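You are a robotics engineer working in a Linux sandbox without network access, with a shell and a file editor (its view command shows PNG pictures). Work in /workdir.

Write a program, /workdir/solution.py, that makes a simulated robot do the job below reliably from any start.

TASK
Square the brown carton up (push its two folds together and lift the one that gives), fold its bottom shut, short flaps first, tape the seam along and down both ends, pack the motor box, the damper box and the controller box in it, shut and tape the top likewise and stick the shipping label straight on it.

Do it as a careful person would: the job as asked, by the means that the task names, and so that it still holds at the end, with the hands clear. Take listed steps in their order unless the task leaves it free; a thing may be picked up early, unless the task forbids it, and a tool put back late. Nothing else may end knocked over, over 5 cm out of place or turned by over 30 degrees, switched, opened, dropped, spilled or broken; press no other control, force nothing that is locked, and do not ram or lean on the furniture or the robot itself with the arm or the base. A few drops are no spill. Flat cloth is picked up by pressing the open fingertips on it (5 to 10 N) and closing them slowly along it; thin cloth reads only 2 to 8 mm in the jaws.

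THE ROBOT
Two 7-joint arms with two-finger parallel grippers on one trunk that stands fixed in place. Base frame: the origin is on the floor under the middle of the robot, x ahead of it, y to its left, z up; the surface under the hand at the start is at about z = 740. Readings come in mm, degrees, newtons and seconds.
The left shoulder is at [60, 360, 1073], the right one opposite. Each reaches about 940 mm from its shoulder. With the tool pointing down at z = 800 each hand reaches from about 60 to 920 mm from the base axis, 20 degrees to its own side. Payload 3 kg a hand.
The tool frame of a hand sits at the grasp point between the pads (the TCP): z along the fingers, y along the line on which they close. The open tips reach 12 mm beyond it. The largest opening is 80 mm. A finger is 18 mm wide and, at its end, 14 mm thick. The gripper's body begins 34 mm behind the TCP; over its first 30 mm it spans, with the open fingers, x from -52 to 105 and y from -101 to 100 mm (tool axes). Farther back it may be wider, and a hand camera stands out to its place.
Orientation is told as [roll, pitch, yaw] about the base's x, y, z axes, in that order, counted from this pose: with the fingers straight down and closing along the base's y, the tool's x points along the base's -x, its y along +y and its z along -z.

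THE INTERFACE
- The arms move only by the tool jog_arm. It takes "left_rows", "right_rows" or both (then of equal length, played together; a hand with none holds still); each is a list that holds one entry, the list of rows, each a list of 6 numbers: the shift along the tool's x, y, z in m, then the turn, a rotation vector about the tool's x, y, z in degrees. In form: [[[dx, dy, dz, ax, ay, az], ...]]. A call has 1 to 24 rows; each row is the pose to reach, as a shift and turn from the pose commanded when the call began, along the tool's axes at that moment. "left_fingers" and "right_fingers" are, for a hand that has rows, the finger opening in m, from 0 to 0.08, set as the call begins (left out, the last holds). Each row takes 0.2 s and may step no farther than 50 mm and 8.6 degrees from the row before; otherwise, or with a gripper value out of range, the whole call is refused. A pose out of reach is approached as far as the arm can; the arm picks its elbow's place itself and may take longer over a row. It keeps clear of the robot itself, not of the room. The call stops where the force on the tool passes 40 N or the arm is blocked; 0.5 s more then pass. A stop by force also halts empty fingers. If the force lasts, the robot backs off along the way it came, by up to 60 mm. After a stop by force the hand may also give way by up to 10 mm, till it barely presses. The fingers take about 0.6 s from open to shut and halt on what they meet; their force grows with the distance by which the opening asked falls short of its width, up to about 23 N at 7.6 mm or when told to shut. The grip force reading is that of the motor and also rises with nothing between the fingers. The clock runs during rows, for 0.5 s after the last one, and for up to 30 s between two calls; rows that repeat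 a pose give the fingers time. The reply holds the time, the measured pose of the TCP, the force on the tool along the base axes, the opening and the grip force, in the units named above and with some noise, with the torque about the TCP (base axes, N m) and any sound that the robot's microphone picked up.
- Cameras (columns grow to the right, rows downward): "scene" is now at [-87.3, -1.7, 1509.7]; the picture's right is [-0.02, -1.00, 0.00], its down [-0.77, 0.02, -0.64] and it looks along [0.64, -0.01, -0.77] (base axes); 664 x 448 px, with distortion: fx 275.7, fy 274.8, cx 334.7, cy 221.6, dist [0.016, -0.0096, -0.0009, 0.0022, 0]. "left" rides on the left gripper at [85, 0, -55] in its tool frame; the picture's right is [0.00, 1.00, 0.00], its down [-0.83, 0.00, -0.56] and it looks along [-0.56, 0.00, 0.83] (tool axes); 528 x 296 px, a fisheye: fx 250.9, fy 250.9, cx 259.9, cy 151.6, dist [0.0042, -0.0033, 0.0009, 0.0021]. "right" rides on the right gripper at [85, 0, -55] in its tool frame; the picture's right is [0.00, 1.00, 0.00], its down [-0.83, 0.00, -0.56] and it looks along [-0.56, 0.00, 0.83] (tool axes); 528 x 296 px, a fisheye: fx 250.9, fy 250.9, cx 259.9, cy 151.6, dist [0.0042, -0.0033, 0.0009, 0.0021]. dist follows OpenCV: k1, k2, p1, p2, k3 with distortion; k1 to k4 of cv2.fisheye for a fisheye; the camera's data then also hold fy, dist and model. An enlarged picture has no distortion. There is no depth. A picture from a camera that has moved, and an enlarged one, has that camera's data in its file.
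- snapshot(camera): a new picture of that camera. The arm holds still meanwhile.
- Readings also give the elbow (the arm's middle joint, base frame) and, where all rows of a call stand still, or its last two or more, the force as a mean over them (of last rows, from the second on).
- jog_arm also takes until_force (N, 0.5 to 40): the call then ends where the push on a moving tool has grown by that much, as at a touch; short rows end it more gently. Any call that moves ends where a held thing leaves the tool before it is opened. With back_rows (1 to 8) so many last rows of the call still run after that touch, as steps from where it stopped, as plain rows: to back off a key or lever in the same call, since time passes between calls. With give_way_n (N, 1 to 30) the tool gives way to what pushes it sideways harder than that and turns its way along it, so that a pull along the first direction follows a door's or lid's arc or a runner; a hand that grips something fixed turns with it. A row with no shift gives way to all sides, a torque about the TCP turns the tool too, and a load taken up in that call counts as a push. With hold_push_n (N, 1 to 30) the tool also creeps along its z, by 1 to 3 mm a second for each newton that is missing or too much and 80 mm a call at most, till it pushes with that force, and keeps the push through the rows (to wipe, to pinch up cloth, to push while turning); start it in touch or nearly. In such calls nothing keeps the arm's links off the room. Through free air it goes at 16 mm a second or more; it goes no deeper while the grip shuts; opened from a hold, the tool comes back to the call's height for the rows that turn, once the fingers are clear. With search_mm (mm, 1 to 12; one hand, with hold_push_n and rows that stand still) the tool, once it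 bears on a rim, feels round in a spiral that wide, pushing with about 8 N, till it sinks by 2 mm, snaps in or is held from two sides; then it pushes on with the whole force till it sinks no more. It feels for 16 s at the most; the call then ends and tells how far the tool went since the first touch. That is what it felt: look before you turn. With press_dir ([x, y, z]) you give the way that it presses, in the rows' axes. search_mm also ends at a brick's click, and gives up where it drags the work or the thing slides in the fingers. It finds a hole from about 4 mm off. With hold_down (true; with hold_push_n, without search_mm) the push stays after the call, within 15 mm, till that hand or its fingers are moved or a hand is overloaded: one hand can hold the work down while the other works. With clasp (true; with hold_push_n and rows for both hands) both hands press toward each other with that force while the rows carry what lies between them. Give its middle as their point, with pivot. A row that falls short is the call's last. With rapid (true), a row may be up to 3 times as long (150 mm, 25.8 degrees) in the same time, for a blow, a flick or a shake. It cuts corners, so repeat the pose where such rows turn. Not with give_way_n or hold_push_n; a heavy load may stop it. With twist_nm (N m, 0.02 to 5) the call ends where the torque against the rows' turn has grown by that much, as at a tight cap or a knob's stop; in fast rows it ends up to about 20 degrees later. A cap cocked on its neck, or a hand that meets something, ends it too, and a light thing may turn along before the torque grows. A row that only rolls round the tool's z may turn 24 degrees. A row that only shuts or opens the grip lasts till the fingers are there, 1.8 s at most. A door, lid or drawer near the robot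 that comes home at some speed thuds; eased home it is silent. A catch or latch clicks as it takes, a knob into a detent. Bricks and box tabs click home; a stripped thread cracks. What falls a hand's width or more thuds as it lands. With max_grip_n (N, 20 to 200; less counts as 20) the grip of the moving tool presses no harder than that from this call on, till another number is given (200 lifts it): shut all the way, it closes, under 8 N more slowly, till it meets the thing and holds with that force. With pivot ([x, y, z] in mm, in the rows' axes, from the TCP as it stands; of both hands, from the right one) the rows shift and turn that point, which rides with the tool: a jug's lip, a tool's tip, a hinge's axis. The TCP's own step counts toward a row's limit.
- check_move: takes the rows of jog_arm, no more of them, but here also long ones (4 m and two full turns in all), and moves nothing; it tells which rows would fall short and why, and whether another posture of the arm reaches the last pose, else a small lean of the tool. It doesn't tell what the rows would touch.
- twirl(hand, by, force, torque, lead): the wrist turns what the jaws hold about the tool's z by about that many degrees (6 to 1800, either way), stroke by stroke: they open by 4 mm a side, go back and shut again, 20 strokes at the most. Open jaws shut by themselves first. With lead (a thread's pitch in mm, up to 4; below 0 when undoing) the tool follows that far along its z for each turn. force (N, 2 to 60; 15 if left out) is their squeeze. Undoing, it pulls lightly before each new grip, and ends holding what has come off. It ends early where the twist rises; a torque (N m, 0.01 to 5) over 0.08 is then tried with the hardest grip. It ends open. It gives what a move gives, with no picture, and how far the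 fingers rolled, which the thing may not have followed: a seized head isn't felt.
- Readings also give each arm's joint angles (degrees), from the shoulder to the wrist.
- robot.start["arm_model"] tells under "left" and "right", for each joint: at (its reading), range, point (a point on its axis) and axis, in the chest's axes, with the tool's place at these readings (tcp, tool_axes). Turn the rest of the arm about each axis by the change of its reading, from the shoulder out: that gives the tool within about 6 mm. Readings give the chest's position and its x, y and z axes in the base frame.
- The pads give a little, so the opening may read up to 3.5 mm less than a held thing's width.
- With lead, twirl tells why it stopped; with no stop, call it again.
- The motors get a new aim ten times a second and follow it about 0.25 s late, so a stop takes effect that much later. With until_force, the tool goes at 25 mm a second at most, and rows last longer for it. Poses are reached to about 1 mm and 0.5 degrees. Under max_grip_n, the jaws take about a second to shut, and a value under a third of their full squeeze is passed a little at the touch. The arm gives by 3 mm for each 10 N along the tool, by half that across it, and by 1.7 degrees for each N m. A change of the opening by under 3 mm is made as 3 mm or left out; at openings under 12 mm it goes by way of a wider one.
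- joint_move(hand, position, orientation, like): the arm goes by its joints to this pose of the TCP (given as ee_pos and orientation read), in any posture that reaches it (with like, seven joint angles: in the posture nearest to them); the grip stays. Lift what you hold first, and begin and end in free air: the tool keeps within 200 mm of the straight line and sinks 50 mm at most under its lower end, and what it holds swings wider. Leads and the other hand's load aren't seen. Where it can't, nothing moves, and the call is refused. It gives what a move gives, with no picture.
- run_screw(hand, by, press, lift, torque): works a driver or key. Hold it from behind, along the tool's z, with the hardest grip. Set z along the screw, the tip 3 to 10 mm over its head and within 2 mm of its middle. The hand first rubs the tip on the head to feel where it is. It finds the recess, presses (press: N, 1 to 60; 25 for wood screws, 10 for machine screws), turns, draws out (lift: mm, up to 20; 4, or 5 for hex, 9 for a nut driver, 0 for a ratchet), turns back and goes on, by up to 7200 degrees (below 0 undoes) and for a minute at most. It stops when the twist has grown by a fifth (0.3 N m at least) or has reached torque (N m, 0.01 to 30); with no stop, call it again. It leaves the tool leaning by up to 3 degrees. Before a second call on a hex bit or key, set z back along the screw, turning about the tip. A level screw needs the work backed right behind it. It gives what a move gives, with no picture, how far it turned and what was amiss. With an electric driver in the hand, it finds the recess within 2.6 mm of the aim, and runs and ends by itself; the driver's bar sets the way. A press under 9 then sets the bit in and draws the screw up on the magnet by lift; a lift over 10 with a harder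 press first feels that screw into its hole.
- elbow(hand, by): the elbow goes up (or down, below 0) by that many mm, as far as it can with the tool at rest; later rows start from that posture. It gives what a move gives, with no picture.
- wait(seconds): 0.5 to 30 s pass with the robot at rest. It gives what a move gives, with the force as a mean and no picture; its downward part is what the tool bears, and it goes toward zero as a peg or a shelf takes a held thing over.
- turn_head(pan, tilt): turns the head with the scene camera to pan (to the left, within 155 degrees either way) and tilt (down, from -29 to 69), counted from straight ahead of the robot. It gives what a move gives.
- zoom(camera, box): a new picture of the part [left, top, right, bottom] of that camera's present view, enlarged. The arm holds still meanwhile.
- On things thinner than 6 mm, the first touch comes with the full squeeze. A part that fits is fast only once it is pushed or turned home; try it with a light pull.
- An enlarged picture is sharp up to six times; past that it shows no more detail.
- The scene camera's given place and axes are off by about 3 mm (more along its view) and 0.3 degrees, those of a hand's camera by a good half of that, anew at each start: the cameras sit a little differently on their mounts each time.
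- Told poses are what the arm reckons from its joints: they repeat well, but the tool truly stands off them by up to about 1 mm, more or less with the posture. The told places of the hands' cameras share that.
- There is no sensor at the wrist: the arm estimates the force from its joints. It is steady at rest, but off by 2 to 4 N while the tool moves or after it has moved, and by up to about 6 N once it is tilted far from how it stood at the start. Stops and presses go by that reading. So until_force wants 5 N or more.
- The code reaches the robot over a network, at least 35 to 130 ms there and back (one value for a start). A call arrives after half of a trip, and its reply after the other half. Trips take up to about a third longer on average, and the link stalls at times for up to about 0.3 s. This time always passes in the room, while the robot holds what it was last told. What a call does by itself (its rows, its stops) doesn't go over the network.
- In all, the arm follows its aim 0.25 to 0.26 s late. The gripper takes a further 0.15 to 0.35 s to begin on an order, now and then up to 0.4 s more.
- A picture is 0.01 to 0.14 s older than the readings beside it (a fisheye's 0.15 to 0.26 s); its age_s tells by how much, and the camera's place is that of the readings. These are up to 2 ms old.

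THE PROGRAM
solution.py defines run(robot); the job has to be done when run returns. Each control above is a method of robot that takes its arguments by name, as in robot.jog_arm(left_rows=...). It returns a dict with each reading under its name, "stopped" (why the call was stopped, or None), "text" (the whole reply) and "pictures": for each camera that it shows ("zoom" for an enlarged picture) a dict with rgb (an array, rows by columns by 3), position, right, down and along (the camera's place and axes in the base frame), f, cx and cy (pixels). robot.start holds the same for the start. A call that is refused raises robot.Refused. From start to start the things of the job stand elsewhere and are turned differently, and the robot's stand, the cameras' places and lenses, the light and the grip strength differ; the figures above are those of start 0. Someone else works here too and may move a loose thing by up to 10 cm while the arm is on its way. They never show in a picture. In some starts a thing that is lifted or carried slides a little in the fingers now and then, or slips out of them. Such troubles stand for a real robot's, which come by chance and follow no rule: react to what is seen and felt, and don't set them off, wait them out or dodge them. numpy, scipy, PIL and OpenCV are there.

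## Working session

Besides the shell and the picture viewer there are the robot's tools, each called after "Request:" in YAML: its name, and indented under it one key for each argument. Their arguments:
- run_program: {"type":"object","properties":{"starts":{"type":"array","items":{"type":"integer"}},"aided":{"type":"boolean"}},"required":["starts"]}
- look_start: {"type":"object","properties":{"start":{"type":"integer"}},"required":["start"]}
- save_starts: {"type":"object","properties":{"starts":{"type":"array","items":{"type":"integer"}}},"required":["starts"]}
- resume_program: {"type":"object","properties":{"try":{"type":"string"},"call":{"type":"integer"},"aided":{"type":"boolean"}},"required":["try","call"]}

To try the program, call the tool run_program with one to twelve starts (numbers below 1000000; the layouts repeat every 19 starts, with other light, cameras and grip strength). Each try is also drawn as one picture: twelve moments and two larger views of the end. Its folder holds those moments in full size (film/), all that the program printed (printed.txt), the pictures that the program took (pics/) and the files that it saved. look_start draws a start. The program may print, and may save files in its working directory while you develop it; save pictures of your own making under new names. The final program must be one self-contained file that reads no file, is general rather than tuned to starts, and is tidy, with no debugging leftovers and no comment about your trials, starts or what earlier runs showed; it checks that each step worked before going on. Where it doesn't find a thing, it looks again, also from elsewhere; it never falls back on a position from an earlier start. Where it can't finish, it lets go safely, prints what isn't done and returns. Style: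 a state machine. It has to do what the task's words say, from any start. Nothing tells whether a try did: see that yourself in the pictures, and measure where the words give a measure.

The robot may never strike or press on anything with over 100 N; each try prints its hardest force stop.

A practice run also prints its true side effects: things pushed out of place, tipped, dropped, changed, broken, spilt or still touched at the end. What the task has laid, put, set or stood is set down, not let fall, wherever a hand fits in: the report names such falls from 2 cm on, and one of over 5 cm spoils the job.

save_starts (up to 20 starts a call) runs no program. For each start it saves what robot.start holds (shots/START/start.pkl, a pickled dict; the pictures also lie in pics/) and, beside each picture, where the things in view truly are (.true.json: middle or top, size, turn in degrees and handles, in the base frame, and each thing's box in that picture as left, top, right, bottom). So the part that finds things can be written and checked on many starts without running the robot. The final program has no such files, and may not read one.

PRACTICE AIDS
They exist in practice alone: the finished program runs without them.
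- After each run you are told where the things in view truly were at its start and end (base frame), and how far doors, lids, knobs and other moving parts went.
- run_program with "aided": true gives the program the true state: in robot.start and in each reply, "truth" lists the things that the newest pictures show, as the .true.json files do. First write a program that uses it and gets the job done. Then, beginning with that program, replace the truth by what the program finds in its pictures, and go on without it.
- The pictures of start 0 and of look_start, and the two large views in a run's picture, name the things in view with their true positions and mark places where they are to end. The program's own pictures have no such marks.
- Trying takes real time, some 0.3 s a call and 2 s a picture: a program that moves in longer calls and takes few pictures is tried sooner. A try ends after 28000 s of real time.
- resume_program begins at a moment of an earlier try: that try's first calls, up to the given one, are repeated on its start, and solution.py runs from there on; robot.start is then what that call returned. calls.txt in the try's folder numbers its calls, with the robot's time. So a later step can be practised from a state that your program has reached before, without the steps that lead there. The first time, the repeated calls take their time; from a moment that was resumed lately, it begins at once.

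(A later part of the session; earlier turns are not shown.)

```bash
cd /workdir; sed -n 150,290p src/g_eyes.py; cat dev/patch.py dev/x_hold.py dev/ed.py
```

```text
            raise Lost(f"the {self.name} is not to be seen")
        return thing


def density(view, mask, size):
    """The share of a mask in a square of some size on the table, round each pixel."""
    return cv2.blur(mask.astype(np.float32), (int(size * view.scale(np.array([600, -150, TABLE]))),) * 2)


def peak(view, values, up):
    return view.lift(view.pixels.reshape(-1, 2)[values.argmax()], up)[:2]


def see_bench(view):
    table = opened(view.table() & ~view.white() & view.within((200, 1100), (-800, 500)), 3)
    table &= largest_patch(closed(table | opened(view.tinted(CARTON), 9), 7))
    x, y, _ = view.lift(view.pixels[table]).T
    front, left = np.percentile(x, 0.3) - 2, np.percentile(y, 99.7) + 4
    white = opened(view.white(), 3)
    border = white & ~np.roll(white, -1, axis=0) & np.roll(view.table() & ~white, -4, axis=0)
    foot = view.lift(view.pixels[border & view.within((front + 300, front + 600), (left - 780, left - 220))])
    if len(foot) < 50:
        raise Lost("the leaflet is not to be seen")
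    lines = [(yaw, depth) for yaw in np.arange(-15, 15.5, 1) for depth in (foot @ heading(yaw))[::5]]
    yaw, depth = max(lines, key=lambda line: (np.abs(foot @ heading(line[0]) - line[1]) < 4).sum())
    ends = np.percentile(foot[np.abs(foot @ heading(yaw) - depth) < 5] @ heading(yaw + 90), (1, 99))
    middle = depth * heading(yaw) + ends.mean() * heading(yaw + 90)
    return Bench(front, left, Block(*middle[:2], yaw, 0, max(420, 830 - np.ptp(ends)), 265))


def on_bench(view, bench, up):
    return view.within((bench.front - 40, bench.front + 560), (bench.left - 980, bench.left + 110), up)


def spot(name, view, bench):
    """Find the gun, the label or a box anywhere on the table."""
    clue = view.clue(name, on_bench(view, bench, 30))
    if name == LABEL:
        dark = view.light < np.median(view.light[view.table()]) - 0.4
        place = peak(view, density(view, clue > 0, 65) ** 2 * density(view, dark & view.table(), 150), 75)
        guesses = [Label(*place, yaw) for yaw in (140, 180, 220)]
    elif name == GUN:
        place = peak(view, density(view, clue > 0, 65), 55)
        guesses = [Gun(*(place - along * heading(yaw)[:2]), yaw) for yaw in range(-60, 61, 30) for along in (36, -89)]
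    else:
        place = peak(view, density(view, clue > 0, 70), 25)
        guesses = [Block(*place, yaw, *BOX_SIZES[name]) for yaw in (0, 45, 90, 135)]
    fit = Fit(name, [view], [clue])
    return fit.checked(fit.best(guesses, dict(x=8, y=8, yaw=10), 3), 0.5)


def see(name, view, expected):
    """Measure the gun, the label or a box from near by."""
    near = view.within((expected.x - 200, expected.x + 200), (expected.y - 110, expected.y + 110), 40)
    fit = Fit(name, [view], [view.clue(name, near)])
    guesses = [replace(expected, yaw=expected.yaw + angle) for angle in (0, -15, 15)]
    return fit.checked(fit.best(guesses, dict(x=4, y=4, yaw=4), 4), 0.75)


def spot_carton(view, bench, expected):
    """Find the carton anywhere on the table, in one of some expected shapes."""
    card = opened(view.tinted(CARTON) & ~view.tinted(TAPE), 3)
    patch = largest_patch(card & on_bench(view, bench, 0))
    if patch.sum() < 500:
        raise Lost("the carton is not to be seen")
    guesses = []
    for carton, angle in product(expected, (0, -30, 30)):
        carton = replace(carton, yaw=carton.yaw + angle)
        outline = carton.blocks()[0]
        shift = view.lift(view.pixels[patch].mean(0), outline.height / 2) - outline.at()
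        guesses.append(carton.moved(shift))
    fit = Fit(CARTON, [view])
    return fit.checked(fit.best(guesses, dict(x=16, y=16, yaw=8), 3), 0.7)


def see_carton(views, expected):
    """Measure the carton from two sides; it should be much like one of those expected."""
    fit = Fit(CARTON, views)
    steps = dict(x=6, y=6, yaw=3)
    carton = fit.best(expected, steps, 1)
    if carton.shear > 2 and carton.stance != ON_END:
        steps["shear"] = 4
    if carton.stance in (BOTTOM_UP, UPRIGHT):
        steps.update(left=8, right=8)
        for flap in ("left", "right", "near", "far"):
            carton = max((replace(carton, **{flap: getattr(carton, flap) + change}) for change in range(-90, 91, 15)),
                         key=lambda trial: fit.score(trial) - 5 * abs(getattr(trial, flap) - getattr(carton, flap)))
    return fit.checked(fit.improve(carton, steps, 4), 0.85)


def see_tape(views, carton):
    """The least share of tape on the stretches of the seam, and the shares on the far and the near end."""
    def share(view, along, up):
        patch = view.cover([carton.spread(grid(along, (-14, 14), carton.rim + np.array(up)))]) > 0
        return float(view.tinted(TAPE)[patch].mean()) if patch.any() else 0

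    end = LONG / 2 + CARD
    seam = min(max(share(view, (along, along + 40), (2,)) for view in views) for along in range(-100, 100, 40))
    return seam, share(views[0], (end,), (-8, -30)), share(views[1], (-end,), (-8, -30))


def see_packed(name, view, carton):
    """How much of a box's colour shows in the carton's mouth, in square mm."""
    mouth = view.cover(carton.part(0, 0, LONG, SHORT, 0, carton.rim).solids()) > 0
    return float(opened(view.tinted(name) & mouth, 3).sum() / view.scale(carton.at(up=50)) ** 2)


class Eyes:
    """Takes enlarged pictures of places in the room."""

    def __init__(self, robot, arms):
        self.robot, self.arms = robot, arms
        self.cameras = robot.start["pictures"]
        self.table_tints = {}
        self.scene_error = np.zeros(3)

    def close_up(self, name, point, radius):
        camera = self.cameras[name]
        if name in HANDS:
            origin, axes = self.arms.pose(name)
            ray = CAMERA_AXES @ (axes.T @ (point - origin) - CAMERA_PLACE)
            pixel = unit(ray[:2]) * np.arccos(unit(ray)[2])
            reach = radius / np.linalg.norm(ray)
        else:
            ray = np.array([camera["right"], camera["down"], camera["along"]]) @ (point - camera["position"])
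            pixel, reach = ray[:2] / ray[2], radius / ray[2]
        corners = camera["f"] * (pixel + [[-reach], [reach]]) + (camera["cx"], camera["cy"])
        box = np.clip(corners, 0, np.array(camera["rgb"].shape[1::-1]) - 1)
        picture = self.robot.zoom(camera=name, box=box.astype(int).ravel().tolist())["pictures"]["zoom"]
        view = View(picture, self.table_tints.get(name))
        self.table_tints[name] = view.table_tint
        if name == "scene":
            view.origin -= self.scene_error
        return view

    def overview(self):
        return self.close_up("scene", np.array([620, -180, TABLE]), 450)
# ---- development aid (not part of the final program)
import json, pickle, traceback, time, sys
from PIL import Image
np.set_printoptions(suppress=True, precision=1, legacy='1.25')
class Spy:
    def __init__(s, robot):
        s.robot=robot; s.Refused=robot.Refused; s.n=RESUME[0] if RESUME else 0; s.truth={}; s.log=open('moves.txt','w'); s.peak=0
        s.start=dict(robot.start)
        if RESUME:
            if 'left_ee_pos' not in s.start: s.start=dict(s.wait(seconds=0.5))
            s.start['pictures']={c:s.snapshot(camera=c)['pictures'][c] for c in('scene','left','right')}
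        s.take(s.start)
    def take(s,r):
        for t in r.get('truth',[]): s.truth[t['name']]=dict(t,n=s.n)
    def __getattr__(s,name):
        def call(**k):
            s.n+=1
            fr=[f for f in traceback.extract_stack() if f.name in Job.__dict__ and f.name!='run' or f.name=='<module>'][-9:]; fr=[fr[0]]+[f for f in fr if f.name!='<module>']; where=' '.join(f'{f.name}:{f.lineno}' for f in fr[1:][:1]+fr[2:][-1:])
            try: r=getattr(s.robot,name)(**k)
            except s.Refused as e:
                s.log.write(f'{s.n} {name} {where} REFUSED {e}\n'); s.log.flush(); raise
            s.take(r)
            for p in r.get('pictures',{}).values(): p['truth']=r.get('truth'); p['n']=s.n; p['camera_name']=k.get('camera')
            if 'left_ee_pos' in r:
                hs=[h for h in HANDS if h+'_rows' in k or k.get('hand')==h]
                ex=[l for l in r['text'].split('\n') if l and not l.startswith(('clock','left_','right_','chest','head','left joints','right joints','stops so far'))]
                s.log.write(f"{s.n} {r['clock']} {name[:3]} {where} "+' '.join(f"| {h[0]} {np.round(r[h+'_ee_pos']).astype(int).tolist()} F{np.round(r[h+'_wrist_force']).astype(int).tolist()} w{r[h+'_grip_width']:.0f} q{np.round(r[h+'_joint angles']).astype(int).tolist()}".replace(', ',',') for h in hs)+(' !! '+' / '.join(ex) if ex else '')+'\n'); s.log.flush()
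                if any('reach' in l for l in ex): print('   reach',s.n,where,ex[0][:170])
            return r
        return call
def true_carton(T,guess):
    c=T['brown carton']; w=T['brown carton back wall']; now=lambda k,d: T[k]['now'] if k in T and T[k]['n']>=c['n']-2 else d
    f=np.array(c['centre']); b=np.array(w['centre']); shear=180-w['now']
    if c['tilt']<45: return Carton(f[0],f[1],c['yaw'],LYING,shear)
    m=(f+b)/2; st=UPRIGHT if m[2]<820 else ON_END if m[2]<861 else BOTTOM_UP
    ref=guess.yaw if guess and guess.stance!=LYING else -20
    if st==ON_END: yaw=ref+wrap(c['yaw']-90-ref,180); m=m-37*heading(yaw)
    else: yaw=ref+wrap(c['yaw']-ref,180)
    if st==ON_END: return Carton(m[0],m[1],yaw,st,90,90,90,90,90)
    end='top' if st==UPRIGHT else 'bottom'; g=guess if guess and guess.stance==st else Carton(0,0,0,st)
    near,far=('right','left') if st==UPRIGHT else('left','right')
    return Carton(m[0],m[1],yaw,st,shear if st==BOTTOM_UP else 180-shear,now(f'brown carton back {end} flap',g.left),now(f'brown carton front {end} flap',g.right),now(f'brown carton {near} {end} flap',g.near),now(f'brown carton {far} {end} flap',g.far))
def true_thing(T,name,guess=None):
    if name==GUN: t=T['red tape gun']; return Gun(*t['centre'][:2],t['yaw'])
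    if name==LABEL: t=T['shipping label']; return Label(*t['centre'][:2],t['yaw']+270,t['centre'][2]-TABLE)
    t=T[name]; yaw=t['yaw']+(90 if name=='damper box' else 0)
    if guess: yaw=guess.yaw+wrap(yaw-guess.yaw,90 if name=='motor box' else 180)
    return Block(*t['centre'][:2],yaw,*BOX_SIZES[name])
def true_bench(T):
    o=np.array(T['landing cloth']['centre'][:2])-[495,389] if 'landing cloth' in T else np.array([50,-50]); o=np.round(o/50)*50
    t=T.get('carton leaflet') or print('   no leaflet') or dict(centre=[o[0]+835,o[1]-120],yaw=-90)
    return Bench(335+o[0],330+o[1],Block(*t['centre'][:2],t['yaw']+90,193,420,265))
def brief(t):
    return type(t).__name__[0]+'('+' '.join(f'{v:.1f}' if isinstance(v,float) else str(v) for v in t.__dict__.values())+')' if isinstance(t,Thing) else str(t)
def keep(kind,pics,args,true):
    name=f"case_{pics[-1]['n']:03d}_{kind}.pkl"
    pickle.dump(dict(kind=kind,pics=[{k:(cv2.imencode('.png',v)[1] if k=='rgb' else v) for k,v in p.items()} for p in pics],args=repr(args),true=repr(true)),open(name,'wb'))
def instrument(spy):
    G=globals(); init=View.__init__
    def keeping(s,picture,*a,**k): init(s,picture,*a,**k); s.picture=dict(picture,table_tint=s.table_tint,position=s.origin)
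    View.__init__=keeping
    def wrapit(fn,true_of=lambda a:None):
        real=G.get(fn)
        if not real: return
        def f(*a):
            isv=lambda x: isinstance(x,View) or isinstance(x,list) and x and isinstance(x[0],View)
            pics=[v.picture for x in a if isv(x) for v in (x if isinstance(x,list) else [x])]; rest=tuple(x for x in a if not isv(x))
            try: true=true_of(a) if spy.truth else None
            except KeyError as e: true=None
            keep(fn+('_'+a[0][:3] if isinstance(a[0],str) else ''),pics,rest,true)
            t0=time.process_time(); err=None
            try: r=real(*a)
            except Trouble as e: r='FAILED '+str(e); err=e
            spy.log.write(f'    {fn} {a[0] if isinstance(a[0],str) else ""} {brief(r)} {time.process_time()-t0:.1f}s\n'+(f'      true {brief(true)}\n' if true else ''))
            if MODE=='aided' and true and fn in('see','see_carton') and pics[0]['camera_name']!='scene': return true
            if err: raise err
            return r
        G[fn]=f
    T=spy.truth
    fresh=lambda k: T[k]['n']>=spy.n-2 or None
    wrapit('see_bench')
    wrapit('spot',lambda a:true_thing(T,a[0]))
    wrapit('see',lambda a:true_thing(T,a[0],a[2]))
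    wrapit('spot_carton',lambda a:true_carton(T,a[2][0]))
    wrapit('see_carton',lambda a:fresh('brown carton') and true_carton(T,a[1][0]))
    for fn in('see_tape','see_packed','see_label','see_held'): wrapit(fn)
FIELDS=('bench','carton','outcome','things','squaring_site','folding_site','taping_site','done')
def run(robot):
    spy=Spy(robot); instrument(spy); job=Job(spy); out=open('states.txt','w'); t0=time.time()
    names=[n for n,f in Job.__dict__.items() if callable(f) and n in STATE_NAMES]
    for n in names:
        def w(f=getattr(job,n),n=n):
            out.write(f"{spy.n} {dict({k:getattr(job,k) for k in FIELDS},state=n,err=job.eyes.scene_error.tolist(),aim={h:(a[0].tolist(),a[1].tolist()) for h,a in job.arms.aim.items()})!r}\n"); out.flush()
            spy.log.write(f'== {n} {spy.n}\n')
            if n in STOP_AT: print('stopping at',n,spy.n); raise SystemExit
            return f()
        w.__name__=n; setattr(job,n,w)
    state=job.survey
    if RESUME:
        d=eval(RESUME[1]); state=getattr(job,d.pop('state')); job.arms.aim={h:(np.array(a[0]),np.array(a[1])) for h,a in d.pop('aim').items()}; job.eyes.scene_error=np.array(d.pop('err')); job.__dict__.update(d)
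    if MAX_TROUBLE is not None:
        lg=job.let_go; count=[0]
        def let_go():
            count[0]+=1
            if count[0]>MAX_TROUBLE: print('too much trouble',spy.n); raise SystemExit
            return lg()
        job.let_go=let_go
    try: job.run(state)
    except SystemExit: pass
    json.dump(spy.truth,open('truth.json','w'))
    print('calls',spy.n,'real',round(time.time()-t0))
STATE_NAMES='survey clear_table slide_carton square stand_carton turn_for_short_flaps fold_short_flaps turn_for_long_flaps fold_long_flaps tape roll_over spread_flaps pack raise_flaps stick_label rub_label'.split()
STOP_AT=(); MAX_TROUBLE=1

_glide=Arms.glide; SHUT={}
def glide(s,*a,**k):
    hs=[h for h in HANDS if h in k]
    if k.get('grip') is not None:
        for h in hs: SHUT[h]=k['grip']==0
    _glide(s,*a,**k)
    fr=[f.name for f in traceback.extract_stack()]
    for h in hs:
        if (SHUT.get(h) and not(h=='left' and ('tape' in fr or 'stick_label' in fr)) and not {'turn_carton','nudge'}&set(fr)) or 'stick_label' in fr and h=='right' and s.aim[h][0][2]<900:
            s.robot.snapshot(camera=h); p,R=s.pose(h); T=s.robot.truth
            c=[(np.linalg.norm(np.array(t['centre'])-p),n,t) for n,t in T.items() if t['n']==s.robot.n and n in('red tape gun','shipping label',*BOX_SIZES)]
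            if c and min(c)[0]<130:
                _,n,t=min(c); s.robot.log.write(f"      held {n[:8]} {(R.T@(np.array(t['centre'])-p)).round().astype(int).tolist()} yaw {t['yaw']} tilt {t['tilt']} c {t['centre']} z {t['foot_top_z']}"+(f" h {(R.T@(np.array(t['handles'][0])-p)).round().astype(int).tolist()}" if 'handles' in t else '')+'\n')
Arms.glide=glide; MAX_TROUBLE=3
def sub(p,a,b):
    s=open(p).read(); assert s.count(a)==1,(p,a,s.count(a)); open(p,'w').write(s.replace(a,b))
def cut(p,a,b,new):
    s=open(p).read(); i=s.index(a); j=s.index(b,i) if b else len(s); open(p,'w').write(s[:i]+new+s[j:])
A,B,C,D,E,F,G,J=['/workdir/src/'+n+'.py' for n in 'a_geometry b_kinematics c_things d_poses e_arms f_plans g_eyes h_job'.split()]
```

```bash
cd /workdir; sed -n 1,330p src/h_job.py
```

```text
# ---------------------------------------------------------------- the job

STEPS = ["square the carton", "fold the bottom shut", "tape the bottom", "turn the carton upright",
         *[f"pack the {name}" for name in BOX_SIZES], "fold the top shut", "tape the top", "stick the label on"]
TRIES = 8


class Job:
    """The state machine. Each state is a method that ends with a look at the work; what is seen picks the next."""

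    def __init__(self, robot):
        self.robot = robot
        self.arms = Arms(robot)
        self.eyes = Eyes(robot, self.arms)
        self.bench = None
        self.carton = Carton(0, 0, -95, LYING, 2)
        self.outcome = None
        self.things, self.views = {}, []
        self.squaring_site = self.folding_site = self.taping_site = None
        self.put_back = None
        self.done = set()

    def run(self, state):
        visits = Counter()
        while state and visits[state, len(self.done)] < TRIES:
            visits[state, len(self.done)] += 1
            try:
                state()
                state = self.next_state()
            except (Trouble, self.robot.Refused) as trouble:
                print(f"{state.__name__}: {trouble}")
                if isinstance(trouble, Slip):
                    self.put_back = None
                self.let_go()
                state = self.survey
        self.let_go()
        missing = [step for step in STEPS if step not in self.done]
        print("Not done: " + ", ".join(missing) if missing else "All done.")

    def next_state(self):
        carton = self.carton
        if "tape the top" in self.done:
            return None if "stick the label on" in self.done else self.stick_label
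        if self.boxes_in(self.needed_room()):
            return self.clear_table
        if carton.stance == LYING:
            if abs(carton.shear - 90) < 14:
                self.done.add("square the carton")
                return self.stand_carton
            return self.square if self.can_square() else self.slide_carton
        if carton.stance == UPRIGHT:
            self.done.add("turn the carton upright")
            if self.loose_boxes():
                return self.spread_flaps if max(carton.left, carton.right) > -28 else self.pack
        elif "tape the bottom" in self.done:
            return self.roll_over
        if min(carton.near, carton.far) < 60:
            if min(carton.left, carton.right) < -22:
                return self.raise_flaps
            return self.fold_short_flaps if self.stands_at(self.folding_site) else self.turn_for_short_flaps
        if min(carton.left, carton.right) < 32:
            return self.fold_long_flaps if self.stands_at(self.taping_site) else self.turn_for_long_flaps
        self.done.add("fold the top shut" if carton.stance == UPRIGHT else "fold the bottom shut")
        return self.tape

    def stands_at(self, site):
        return self.carton.offset(site) < 18 and abs(self.carton.yaw - site.yaw) < 5

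    def can_square(self):
        things = self.obstacles(*BOX_SIZES)
        return squaring_plan(self.carton).rating(things) > min(20, squaring_plan(self.squaring_site).rating(things) - 8)

    def loose_boxes(self):
        return [name for name in BOX_SIZES if f"pack the {name}" not in self.done]

    def boxes_in(self, room):
        return [name for name in self.loose_boxes() if self.things[name].distance(room) < 12]

    def needed_room(self):
        return self.squaring_room() if self.carton.stance == LYING else self.working_room()

    def working_room(self):
        """The room near the table that taping, turning over and packing will take."""
        points = np.vstack([working_plan(self.taping_site).points(), hand_points(gun_grip(self.things[GUN]), 50)])
        return points[points[:, 2] < TABLE + 70]

    def squaring_room(self):
        """The room near the table that sliding the flat carton, squaring it and standing it up will take."""
        carton = self.carton
        site = carton if carton.shear > 20 or self.can_square() else self.squaring_site
        standing = replace(site, stance=BOTTOM_UP, shear=90)
        points = [standing.toward(self.folding_site, share).points() for share in (0, 0.5, 1)]
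        points += [carton.toward(site, share).points() for share in (0, 0.33, 0.67)]
        if "square the carton" in self.done or abs(carton.shear - 90) < 14:
            points += [hand_points(lifting_pose(carton, back)) for back in (0, 50)]
        else:
            points.append(squaring_plan(site).points())
        points = np.vstack(points)
        return points[points[:, 2] < TABLE + 70]

    def obstacles(self, *without):
        return [self.bench] + [thing for name, thing in self.things.items() if name not in without]

    # ------------------------------------------------------------ getting there and away

    def safe_height(self):
        top = max(carton.blocks()[0].height for carton in self.shapes()[:2])
        return TABLE + max(260, top + 90)

    def overheads(self, hand, pose):
        """Poses at a safe height over another, drawn in towards the shoulder more and more."""
        high = shifted(pose, Z * max(0, self.safe_height() - hand_points(pose)[:, 2].min()))
        inward = heading(bearing(SHOULDER[hand] - pose[0]))
        options = [shifted(high, inward * way) for way in range(0, 260, 25)]
        return [option for option in options
                if Plan([(hand, option)], margin=80).rating([self.bench], 10) > 10] or options

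    def approach(self, hand, pose, then=None):
        self.arms.travel(hand, self.overheads(hand, pose)[::2], then or pose)

    def innermost_first(self, point):
        """The order in which the hands can take up places on either side of a point."""
        return sorted(HANDS, key=lambda hand: SIDE[hand] * (self.arms.aim[hand][0] - point)[1])

    def approach_both(self, pose_of, first, then):
        for hand in self.innermost_first(self.carton.at()):
            self.approach(hand, pose_of(self.carton, hand, *first), pose_of(self.carton, hand, *then))

    def rise(self, *hands):
        """Lift hands out of the work."""
        ways = {}
        for hand in hands:
            pose, top = self.arms.aim[hand], self.overheads(hand, self.arms.aim[hand])[0]
            ways[hand] = [shifted(pose, Z * (top[0] - pose[0])[2] * 0.6), top]
        self.arms.glide(**ways)

    def let_go(self):
        """Put back what is held, open the hands and take them to rest."""
        def withdraw(hand):
            fingers = self.arms.aim[hand][1][:, 2]
            self.arms.grip(hand, min(80, self.arms.width(hand) + 20))
            if fingers[2] > -0.7:
                self.arms.shift(hand, -50 * fingers, step=15)
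            self.rise(hand)

        steps = [self.put_back] if self.put_back else []
        self.put_back = None
        steps += [lambda hand=hand: withdraw(hand) for hand in HANDS
                  if self.arms.aim[hand][0][2] < self.safe_height() - 1]
        steps += [lambda hand=hand: self.arms.rest(hand) for hand in HANDS]
        for step in steps:
            try:
                step()
            except (Trouble, self.robot.Refused) as trouble:
                print(f"letting go: {trouble}")

    # ------------------------------------------------------------ looking

    def view(self, hand, point, distance, azimuths):
        """Bring a hand's camera over a point, as near to the first of some sides as suits the arm."""
        def pose(azimuth, pull, sink):
            inward = heading(bearing(SHOULDER[hand] - point))
            return viewing_pose(point + pull * inward, distance - sink, azimuth)

        (azimuth, pull, sink), _ = choose(
            list(product(azimuths, (0, 60, 120), (0, 60))), lambda option: Plan([(hand, pose(*option))]), [self.bench],
            lambda option: 0.25 * abs(option[0] - azimuths[0]) + 0.2 * (option[1] + option[2]))
        self.arms.travel(hand, [pose(azimuth + SIDE[hand] * more, pull, sink) for more in (0, 15, 30)])

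    def overviews(self):
        """Views of the table: the scene camera's and, as long as more are wanted, the hands'."""
        self.arms.rest(*HANDS)
        yield self.eyes.overview()
        for hand, ahead, across in (("left", 200, 180), ("right", 250, 600), ("right", 200, 300)):
            point = np.array([self.bench.front + ahead, self.bench.left - across, TABLE])
            self.view(hand, point, 520, [SIDE[hand] * side for side in (100, 130, 160)])
            picture = self.eyes.close_up(hand, point, 420)
            self.arms.rest(hand)
            yield picture

    def look_round(self):
        """Find the carton and the loose things, wherever they are."""
        wanted = [CARTON, GUN, LABEL] + self.loose_boxes()
        for picture in self.overviews():
            self.bench = self.bench or see_bench(picture)
            for name in list(wanted):
                try:
                    if name == CARTON:
                        self.carton, self.outcome = spot_carton(picture, self.bench, self.shapes()), None
                    else:
                        self.things[name] = spot(name, picture, self.bench)
                    wanted.remove(name)
                except Lost:
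                    pass
            if not wanted:
                return
        raise Lost("not to be found: " + ", ".join(wanted))

    def shapes(self):
        """What the carton may be like: as the work in hand is to leave it, or as it was last seen."""
        shapes = [self.outcome, self.carton] if self.outcome else [self.carton]
        if self.carton.stance == LYING:
            shapes += [replace(self.carton, shear=shear) for shear in (2, 25, 45, 65, 88) if shear != self.carton.shear]
        return shapes

    def look_at_carton(self):
        """Measure the carton with both hand cameras."""
        outline = self.shapes()[0].blocks()[0]
        middle = outline.at(up=outline.height / 2)
        for hand in self.innermost_first(middle):
            self.view(hand, middle, 440, [SIDE[hand] * side for side in (100, 115, 130, 145, 85)])
        self.views = [self.eyes.close_up(hand, middle, 240) for hand in HANDS]
        self.carton, self.outcome = see_carton(self.views, self.shapes()), None

    def look_down_at(self, hand, name, pose):
        """Measure a thing from above the pose that is to take it."""
        hover = shifted(pose, 150 * Z)
        self.approach(hand, hover, pose)
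        self.arms.move(hand, hover, grip=80)
        expected = self.things[name]
        picture = self.eyes.close_up(hand, expected.at(up=40), 190 if name == GUN else 110)
        self.things[name] = seen = see(name, picture, expected)
        if seen.offset(expected) > 20 or abs(seen.yaw - expected.yaw) > 15:
            raise Trouble(f"the {name} has moved")
        return seen

    # ------------------------------------------------------------ boxes

    def take_box(self, hand, name, box, hold):
        self.things[name] = box
        box = self.look_down_at(hand, name, box_grip(box, *hold))
        grip = box_grip(box, *hold)
        self.arms.move(hand, shifted(grip, 40 * Z), grip=jaw_opening(box))
        self.arms.move(hand, grip, step=8, mode=WARY)
        if abs(self.arms.grip(hand, 0) - box.width) > 7:
            raise Trouble(f"the {name} is not in the hand")
        return grip

    def release_box(self, hand, box):
        self.arms.grip(hand, box.width + 13)
        self.arms.shift(hand, 20 * Z, step=8)

    def park(self, names, room):
        """Move one of some boxes out of the room that is needed now, to where it is handy later."""
        best = []
        for name in names:
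            box, things = self.things[name], self.obstacles(name) + [self.carton]
            for hand in HANDS:
                (_, turned), rating = choose(box_grips(box), lambda grip: taking_plan(hand, grip[0], box), things)
                best.append((min(rating, 25), hand == "right", name, hand, turned))
        best.sort(key=lambda entry: entry[:2], reverse=True)
        if best[0][0] < 8:
            return self.nudge(best[0][2], room)
        ways = [(name, hand, box) for rating, _, name, hand, box in best if rating >= 8 and name == best[0][2]]
        later = np.vstack([room, self.working_room()])
        demands = (later, 25, True), (later, 10, True), (later, 10, False), (room, 10, False)
        for demand, (name, hand, box) in product(demands, ways):
            spot = self.free_spot(name, hand, box, *demand)
            if spot:
                return self.carry(name, hand, box, spot)
        raise Trouble(f"there is no free place for the {name}")

    def free_spot(self, name, hand, box, room, least, handy):
        bench, things = self.bench, self.obstacles(name) + [self.carton]
        packing = packing_carton(self.taping_site), self.obstacles(name)
        others = [self.things[other] for other in BOX_SIZES if other in self.things and other != name]
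        spots = [replace(box, x=x, y=y, yaw=yaw) for x in bench.front + np.arange(40, 420, 15)
                 for y in bench.left - np.arange(30, 880, 15) for yaw in range(-135, 181, 45)
                 if hand == "right" or y > -150]
        spots.sort(key=lambda spot: spot.offset(box) + 0.2 * abs(wrap(spot.yaw - box.yaw)))
        for spot in spots:
            outline = spot.points()
            if (bench.holds(spot) and spot.distance(room) > 22 and clearance(outline, others) > 30
                    and clearance(outline, things) > 14
                    and taking_plan(hand, box_grip(spot), spot).rating(things, least) > least
                    and (not handy or packing_grip(name, spot, *packing)[1] > min(least, 18))):
                return spot
        return None

    def carry(self, name, hand, box, spot):
        self.arms.rest(OTHER[hand])
        grip, goal = self.take_box(hand, name, box, ()), box_grip(spot)
        self.put_back = lambda: self.arms.move(hand, shifted(grip, 70 * Z), grip, step=15)
        lifted = shifted(grip, 70 * Z)
        self.arms.move(hand, lifted, *swinging(hand, lifted, shifted(goal, 70 * Z)), shifted(goal, 12 * Z), step=25)
        self.arms.move(hand, goal, step=4)
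        self.put_back = None
        self.release_box(hand, spot)
        self.things[name] = spot
        self.rise(hand)

    def nudge(self, name, room):
        """Push a box that the jaws cannot get at away from what hems it in, once no other box is in the way."""
        arms, things = self.arms, self.obstacles(*BOX_SIZES) + [self.carton]
        hand, hold, start, goal = choose_raking(self.things[name], self.bench, things)
        lane = np.vstack([hand_points(raking_pose(box, *hold), RAKE) for box in (start, goal)]
                         + [start.toward(goal, share).points() for share in (0.5, 1)])
        others = [other for other in self.boxes_in(lane) if other != name]
        if others:
            return self.park(others, np.vstack([room, lane]))
        arms.rest(OTHER[hand])
        error = self.look_down_at(hand, name, raking_pose(start, *hold)).at() - start.at()
        start, goal = start.moved(error), goal.moved(error)
        arms.move(hand, raking_pose(start, *hold, 4, 60), grip=RAKE)
        arms.move(hand, raking_pose(start, *hold, 4), step=8, mode=WARY)
        arms.move(hand, raking_pose(goal, *hold), step=6, mode=WARY)
        self.things[name] = replace(self.things[name], x=goal.x, y=goal.y)
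        arms.move(hand, raking_pose(goal, *hold, 5), raking_pose(goal, *hold, 5, 40), step=10)
        self.rise(hand)

    # ------------------------------------------------------------ states

    def survey(self):
        """Find everything anew. The first time, true the scene camera by the hands' and share out the table."""
        self.look_round()
        rough = self.carton
        self.look_at_carton()
        if self.taping_site is None:
            self.eyes.scene_error += np.clip(rough.at(SHORT / 2) - self.carton.at(SHORT / 2), -20, 20)
            carton, self.bench = self.carton, None
            self.look_round()
            self.carton = carton
            self.squaring_site, self.folding_site, self.taping_site = choose_sites(
                carton, self.bench, self.obstacles(*BOX_SIZES))

    def clear_table(self):
        room = self.needed_room()
        self.park(self.boxes_in(room), room)
```

```bash
cd /workdir; sed -n 330,650p src/h_job.py
```

```text
        self.park(self.boxes_in(room), room)

    def slide_carton(self):
        """Bring the flat carton to where both hands can get at its folds; one hand only if the other cannot reach."""
        arms, carton, site, things = self.arms, self.carton, self.squaring_site, self.obstacles()
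        way = [carton.toward(site, share) for share in (0, 0.33, 0.67, 1)]
        holds = {"left": choose_pressing("left", way, things, [(-75, -25), (-40, -40), (-60, -90), (0, -90)]),
                 "right": choose_pressing("right", way, things, [(215, -25), (185, 25)])}
        if min(rating for _, rating in holds.values()) < 8:
            way = [carton.moved(share * (site.at(SHORT / 2) - carton.at(SHORT / 2))) for share in (0, 0.4, 0.8)]
            holds = {"right": choose_pressing("right", way, things, [(75, -25), (120, -25)])}
            arms.rest("left")

        def pressing(*keys):
            return {hand: [pressing_pose(place, *hold, up) for place, up in keys] for hand, (hold, _) in holds.items()}

        for hand in self.innermost_first(carton.at(SHORT / 2)):
            if hand in holds:
                self.approach(hand, *pressing((carton, 0))[hand])
        arms.glide(**pressing((carton, 80), (carton, 12)), grip=0)
        arms.glide(**pressing((carton, -5)), step=4)
        self.outcome = way[-1]
        arms.glide(**pressing(*[(place, -5) for place in way[1:]]), step=10, swing=2.5)
        arms.glide(**pressing((way[-1], 15)), step=6)
        self.rise(*holds)
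        self.look_at_carton()

    def square(self):
        """Push the two folds together, lift the one that gives and swing it past square."""
        arms, carton, start = self.arms, self.carton, self.carton.shear

        def raising(*keys):
            return [raising_pose(carton, *key) for key in keys]

        poses = {"left": backing_pose(carton, start, 10), "right": raising_pose(carton, start, -14)}
        for hand in self.innermost_first(carton.at(SHORT / 2)):
            self.approach(hand, poses[hand])
        arms.glide(left=[backing_pose(carton, start, 10, up) for up in (100, 25)],
                   right=raising((start, -14, 100), (start, -14, 25)), grip=80)
        arms.glide(left=[backing_pose(carton, start, 10)], right=raising((start, -14)), step=5, mode=WARY)
        arms.move("left", backing_pose(carton, start), step=5)
        if start < 8:
            self.break_folds()
        else:
            arms.move("right", *raising((start, -14, -4), (start, 2, -4)), step=5)
        keys = [(shear, 120 / shear) for shear in (20, 32, 45, 60, 70, 76) if shear > (start if start > 8 else 40)]
        if keys:
            arms.glide(left=[backing_pose(carton, shear) for shear, _ in keys], right=raising(*keys), step=7)
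        arms.press("right", 22, *[arms.aim["right"]] * 20)
        self.outcome = replace(carton, shear=85)
        arms.move("left", *[backing_pose(carton, *key) for key in ((90, 12, 20), (90, 60, 110), (45, 190, 260))])
        for force, shears in ((22, (max(start, 76), 84, 92, 100)), (10, (100, 105, 110, 115, 120, 125))):
            poses = raising(*[(shear,) for shear in shears])
            arms.press("right", force, *[shifted(pose, arms.aim["right"][0] - poses[0][0]) for pose in poses], step=7)
        arms.move("right", *raising((135,)), step=4)
        self.robot.wait(seconds=8)
        arms.move("right", *raising((120, 0, 4), (105, 0, 6), (90, -3, 8), (80, -8, 25)), step=8)
        self.rise("right")
        self.look_at_carton()

    def break_folds(self):
        """Squeeze the flat carton and lift its right fold; the push eases if the walls part."""
        arms, carton = self.arms, self.carton

        def push(*keys, step):
            arms.move("right", *[raising_pose(carton, *key) for key in keys], step=step)
            return arms.force("right") @ carton.e

        for up in (0, -1.5, 1.5):
            if push((2, -14, up), (2, 22, up), step=4) > 12:
                if push((6, 22, up), (10, 19, up), (15, 15), (20, 11), (30, 8), step=6) < 16:
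                    return
                push((15, 15), (2, 15, up), step=8)
            push((2, -14, up), step=6)
        raise Trouble("neither fold gives")

    def stand_carton(self):
        """Lift the squared carton by a flap and stand it bottom up."""
        arms, carton, site = self.arms, self.carton, self.folding_site
        way = choose_tipping(carton, site, self.obstacles())
        arms.rest("right")
        self.approach("left", lifting_pose(carton, 60), lifting_pose(carton))
        arms.move("left", lifting_pose(carton, 60), grip=36)
        arms.move("left", lifting_pose(carton), step=12, mode=WARY)
        self.pinch()
        self.outcome = replace(site, shear=carton.shear)
        arms.move("left", *way[:-1], step=18, swing=5)
        arms.move("left", way[-1], step=4)
        self.unpinch()
        self.look_at_carton()

    def pinch(self):
        if not 0.8 < self.arms.grip("left", 0) < 8:
            raise Trouble("the flap is not in the hand")

    def unpinch(self):
        self.arms.grip("left", 30)
        self.arms.shift("left", -45 * self.arms.aim["left"][1][:, 2], step=15)
        self.rise("left")

    def turn_carton(self, site):
        """Slide the open carton to a site by its left flap."""
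        carton = self.carton
        self.outcome = goal = carton.toward(site, 1)
        self.arms.rest("right")
        self.approach("left", pinching_pose(carton, 50))
        self.arms.move("left", pinching_pose(carton, 50), grip=44)
        self.arms.move("left", pinching_pose(carton), step=12, mode=WARY)
        self.pinch()
        self.arms.move("left", *[pinching_pose(carton.toward(goal, share)) for share in np.linspace(0, 1, 6)[1:]],
                       step=8, swing=3)
        self.unpinch()
        self.look_at_carton()

    def turn_for_short_flaps(self):
        self.turn_carton(self.folding_site)

    def turn_for_long_flaps(self):
        self.turn_carton(self.taping_site)

    def fold_short_flaps(self):
        """Fold both short flaps well past flat, so that they stay down."""
        arms, carton = self.arms, self.carton
        self.outcome = replace(carton, near=86, far=86)
        self.approach_both(short_flap_pose, (0, 110, 15, 25), (60, 60))
        arms.move_both(short_flap_pose, carton, (0, 110, 15, 25), (0, 60, 15, 15), grip=80, step=25)
        arms.move_both(short_flap_pose, carton, (0, 60), (20, 60), (40, 60), (60, 60), (80, 60), (90, 57, 20),
                       (100, 52, 25), (105, 40, 20), (115, 32), (135, 30, 10), (150, 30, 8), (161, 30, 5), step=5.5)
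        self.robot.wait(seconds=4)
        arms.move_both(short_flap_pose, carton, (135, 30, 10), (120, 30), (90, 30), (45, 45), (0, 80, 15, 20), step=10)
        self.rise(*HANDS)
        self.look_at_carton()

    def swing_long_flaps(self, goal, rest):
        """Push both long flaps in to an angle, from which they spring back to another."""
        arms, carton = self.arms, self.carton
        start = min(carton.left, carton.right, 0) - 22
        self.outcome = replace(carton, left=rest, right=rest)
        self.approach_both(long_flap_pose, (start, 105), (goal,))
        arms.move_both(long_flap_pose, carton, (start, 105), (start,), grip=60, step=20)
        arms.move_both(long_flap_pose, carton, *[(angle,) for angle in np.linspace(start, goal, 9)[1:]], step=5.5)
        self.robot.wait(seconds=3)
        back = rest - 15
        arms.move_both(long_flap_pose, carton, *[(angle,) for angle in np.linspace(goal, back, 4)[1:]],
                       (back - 10, 100), step=10)
        self.rise(*HANDS)
        self.look_at_carton()

    def fold_long_flaps(self):
        self.swing_long_flaps(86, 50)

    def raise_flaps(self):
        self.swing_long_flaps(13, -8)

    def tape(self):
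        """Hold the long flaps down and run the gun up the far end, along the seam and down the near end."""
        arms, carton = self.arms, self.carton

        def roll(*keys, **how):
            arms.move("right", *[taping_pose(carton, *key) for key in keys], **how)

        grip = gun_grip(self.look_down_at("right", GUN, gun_grip(self.things[GUN])))
        self.approach("left", seam_holding_pose(carton, 70), seam_holding_pose(carton, 0))
        arms.move("left", seam_holding_pose(carton, 75), grip=78)
        arms.move("left", seam_holding_pose(carton, -4), step=6)
        arms.move("right", shifted(grip, 45 * Z), grip=50)
        arms.move("right", grip, step=10, mode=WARY)
        if not 17 < arms.grip("right", 0) < 27:
            raise Trouble("the tape gun is not in the hand")
        self.put_back = lambda: self.lay_gun(grip)
        beside = shifted(taping_pose(carton, 560 - carton.x, 45), -130 * carton.n)
        arms.move("right", shifted(grip, 70 * Z), shifted(grip, 190 * Z + min(0, 560 - grip[0][0]) * X), beside,
                  taping_pose(carton, 150, 35), step=25, swing=5)
        roll((137, -48), step=20)
        self.outcome = replace(carton, left=90, right=90, near=90, far=90)
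        roll((120, -48), (120, -2), step=4.5)
        roll((118, 6), (114, 10), (105, 9), step=3)
        roll((55, 9), step=5)
        arms.move("left", seam_holding_pose(carton, 30), side_holding_pose(carton, 60, 56),
                  side_holding_pose(carton, 20), grip=60)
        arms.move("left", side_holding_pose(carton, -5), step=4)
        roll((0, 8, 24), (-70, 7, 50), (-112, 7, 50), step=6, swing=3)
        roll((-121, 7, 50), (-126, 2, 50), (-127, -6, 50), (-123, -10, 50), (-119, -14, 50), step=3)
        roll((-119, -48, 50), step=5)
        roll((-150, -48, 50), (-170, -20, 40), (-170, 60, 25), step=8)
        arms.move("left", side_holding_pose(carton, 30), side_holding_pose(carton, 120, 60), step=20)
        self.put_back = None
        self.lay_gun(grip)
        self.rise(*HANDS)
        self.look_at_carton()
        self.check_tape()
        self.done.add("tape the top" if carton.stance == UPRIGHT else "tape the bottom")

    def check_tape(self):
        """The flaps should lie flat, and the tape run along the seam and down both ends."""
        carton = self.carton
        self.arms.rest("left")
        self.view("right", carton.at(40, 0, carton.rim), 400, [carton.yaw - side for side in (45, 55, 35)])
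        views = [self.eyes.close_up("right", carton.at(up=carton.rim), 170)]
        self.arms.rest("right")
        views.append(self.eyes.close_up("scene", carton.at(up=carton.rim), 170))
        see_tape(views, carton)
        if min(carton.left, carton.right) < 80:
            raise Trouble("the tape does not hold")

    def lay_gun(self, grip):
        self.arms.shift("right", 60 * Z, step=20)
        self.arms.move("right", shifted(grip, 220 * Z), shifted(grip, 20 * Z), step=30, swing=5)
        self.arms.move("right", shifted(grip, Z / 2), step=5)
        self.arms.grip("right", 55)
        self.arms.shift("right", 50 * Z, step=20)

    def roll_over(self):
        """Clasp the carton and roll it a quarter turn away, twice, so that it stands on its bottom."""
        arms, carton = self.arms, self.carton
        site = rolled_site(self.taping_site, ON_END if carton.stance == BOTTOM_UP else UPRIGHT)
        goal, flaps = carton.toward(site, 1), 90 if site.stance == ON_END else 0

        def rolling(start, hand, roll, *key):
            return clasping_pose(start.toward(goal, min(1, roll / 45)), hand, roll, *key)

        self.approach_both(rolling, (0, 0, 50), (0, 0, 0))
        arms.move_both(rolling, carton, (0, 100, 50), (0, 0, 15), grip=50 if carton.stance == BOTTOM_UP else 70)
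        arms.move_both(rolling, carton, (0, 0, -4), step=4)
        self.outcome = replace(site, left=flaps, right=flaps, near=flaps, far=flaps)
        arms.move_both(rolling, carton, *[(roll, 10, -4) for roll in range(0, 91, 10)], step=10, swing=4)
        arms.move_both(rolling, carton, (90, -0.5, -4), (90, -0.5, 12), step=3.5)
        arms.move_both(rolling, carton, (90, 20, 50))
        self.rise(*HANDS)
        self.look_at_carton()

    def spread_flaps(self):
        """Bend the long flaps outward, to make room for the hand."""
        arms, carton = self.arms, self.carton
        self.outcome = replace(carton, left=-39, right=-39)
        self.approach_both(spreading_pose, (0, 110, 14), (40, 58))
        arms.move_both(spreading_pose, carton, (0, 110, 14), (0, 60, 14), grip=60, step=20)
        arms.move_both(spreading_pose, carton, (20, 60), (40, 58), (60, 55), (80, 55), step=6)
        arms.move_both(spreading_pose, carton, (50, 58), (20, 62), (10, 100, 5), step=15)
        self.rise(*HANDS)
        self.look_at_carton()

    def pack(self):
        """Put the next box into the carton."""
        name = self.loose_boxes()[0]
        arms, carton, berth = self.arms, self.carton, BERTHS[name]
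        box, rating = packing_grip(name, self.things[name], carton, self.obstacles(name))
        if rating < 3:
            return self.park([name], self.working_room())
        arms.rest("left")
        grip = self.take_box("right", name, box, berth.hold)
        way = packing_way(name, self.things[name], carton)
        over, goal = way[-1], box_grip(packed_box(carton, name), *berth.hold)
        aside = shifted(goal, berth.sidestep * carton.n)
        way_in = [shifted(over, -60 * Z), shifted(aside, 70 * Z)]
        self.put_back = lambda: arms.move("right", way[0], grip, step=15)
        arms.move("right", *way, step=30)
        self.put_back = None
        arms.move("right", *way_in, step=15)
        arms.move("right", shifted(aside, 35 * Z), shifted(goal, 20 * Z), goal, step=6)
        self.release_box("right", box)
        arms.move("right", *way_in[::-1], over, step=14)
        see_packed(name, self.eyes.close_up("right", carton.at(up=50), 130), carton)
        del self.things[name]
        self.done.add(f"pack the {name}")
        self.rise("right")
        self.look_at_carton()

    def stick_label(self):
        """Peel the label off its feeder, lay one end down and let go once the left hand presses on that."""
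        arms, carton = self.arms, self.carton
        pinch = choose_pinch(self.things[LABEL], self.obstacles(LABEL) + [carton])
        target = Label(*carton.at(0, 35)[:2], carton.yaw, carton.rim + 1.7)
        arms.rest("left")
        label = self.look_down_at("right", LABEL, peeling_pose(self.things[LABEL], pinch, 48, 4))

        def peeling(*keys):
            return [peeling_pose(label, pinch, *key) for key in keys]

        def laying(*keys):
            return [laying_pose(target, pinch, *key) for key in keys]

        def dabbing(*keys):
            return [dabbing_pose(target, *key) for key in keys]

        arms.move("right", *peeling((90, 20)), grip=30)
        arms.move("right", *peeling((75, 4), (48, 4), (19 + 31 * cos(pinch.pitch), 31 * sin(pinch.pitch))), step=6)
        arms.grip("right", 0)
        arms.move("right", *peeling((38, 45), (45, 80), (70, 130)), step=8)
        self.rise("right")
        arms.travel("right", laying((61, 190), (100, 220)), *laying((88, 42)))
        self.approach("left", *dabbing((-170, 150, 60), (-42, 0, 0)))
        arms.move("left", *dabbing((-130, 80, 50)), grip=16)
        arms.move("right", *laying((58, 108)), step=15)
        arms.move("right", *laying((58, 88), (70, 66), (88, 42)), step=4)
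        arms.move("left", *dabbing((-60, 10, 20), (-42, 0, 10)), step=15)
        arms.move("left", *dabbing((-42, 0, -3)), step=3)
        arms.grip("right", 30)
        arms.move("right", *laying((112, 38), (135, 45)), step=4)
        arms.shift("right", 60 * Z, 120 * Z - 160 * target.n - 80 * target.e)
        self.things[LABEL] = target
        arms.move("left", *dabbing((-42, 0, 12)), step=4)
        arms.rest("right")
        arms.grip("left", 0)
        for along in (0, 40, -40):
            arms.move("left", *dabbing(*product([along], (0, 26, -26), (12, 3, -3, -3, 12))), step=15)
        self.rise("left")
        self.look_at_carton()
        see(LABEL, self.views[0], target)
        self.done.add("stick the label on")


def run(robot):
    job = Job(robot)
    job.run(job.survey)
```

```bash
cd /workdir; ls; ls -d */081* 2>/dev/null; ls runs/081_start41 2>/dev/null | head -30; cat dev/log.py; cat dev/build.py
```

```text
dev
pics
runs
shots
solution.py
src
start0
tmp
runs/081_start38
runs/081_start39
runs/081_start41
runs/081_start44
runs/081_start46
runs/081_start50
calls.txt
case_003_see_bench.pkl
case_003_spot_carton.pkl
case_003_spot_con.pkl
case_003_spot_dam.pkl
case_003_spot_mot.pkl
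case_003_spot_shi.pkl
case_003_spot_tap.pkl
case_007_see_carton.pkl
case_010_see_bench.pkl
case_010_spot_carton.pkl
case_010_spot_con.pkl
case_010_spot_dam.pkl
case_010_spot_mot.pkl
case_010_spot_shi.pkl
case_010_spot_tap.pkl
case_013_see_con.pkl
case_047_see_carton.pkl
case_067_see_carton.pkl
case_085_see_carton.pkl
case_097_see_carton.pkl
case_110_see_carton.pkl
case_121_see_carton.pkl
case_124_see_tap.pkl
case_165_spot_carton.pkl
case_165_spot_con.pkl
case_165_spot_dam.pkl
case_165_spot_mot.pkl
case_165_spot_shi.pkl
case_165_spot_tap.pkl
"""python dev/log.py run [from_call [to_call]] [-q] [-a]"""
import sys,glob,re
a=[x for x in sys.argv[1:] if x[0]!='-']; run=sorted(glob.glob(f'/workdir/runs/{a[0]}*'))[0]; lo=int(a[1]) if len(a)>1 else 0; hi=int(a[2]) if len(a)>2 else 1e9; n=0; skip=False
for l in open(run+'/moves.txt'):
    l=l.rstrip(); m=re.match(r'(\d+) ',l)
    if m: n=int(m[1])
    if l.startswith('=='): n=int(l.split()[-1])
    if not lo<=n<=hi: continue
    if l.startswith('      true'):
        if skip: continue
    else: skip='-a' not in sys.argv and 'FAILED' not in l and (l.startswith(('    spot ','    see_bench')) or l.startswith('    see ') and prev.startswith('    spot ')); prev=l
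    if skip: continue
    if '-s' in sys.argv and m and '!!' not in l and 'REFUSED' not in l: continue
    if '-q' not in sys.argv: l=re.sub(r' q\[[^]]*\]','',l)
    l=re.sub(r'^(\d+) [\d.]+ (jo[gi]) ',lambda m:m[1]+(' J ' if m[2]=='joi' else ' '),l).replace(' (the readings are from after the stop); the commanded pose is now the measured one','')
    print(l[:260])
"""python dev/build.py [final | aided | blind] [try call]  -> solution.py"""
import sys,glob,re
mode=sys.argv[1]
src=''.join(open(f).read() for f in sorted(glob.glob('/workdir/src/*.py')))
if mode!='final':
    res='None'
    extra=[a for a in sys.argv if a.endswith('.py')][1:]; sys.argv=[a for a in sys.argv if a not in extra]
    if len(sys.argv)>3:
        run=glob.glob(f'/workdir/runs/{sys.argv[2]}*')[0]
        for l in open(run+'/states.txt'):
            k,rest=l.split(' ',1)
            if k==sys.argv[3]: res=repr((int(k),rest.strip()))
        assert res!='None'
    src+=f'\nMODE={mode!r}\nRESUME={res}\n'+open('/workdir/dev/patch.py').read()
    for f in extra: src+=open(f).read()
open('/workdir/solution.py','w').write(src)
```

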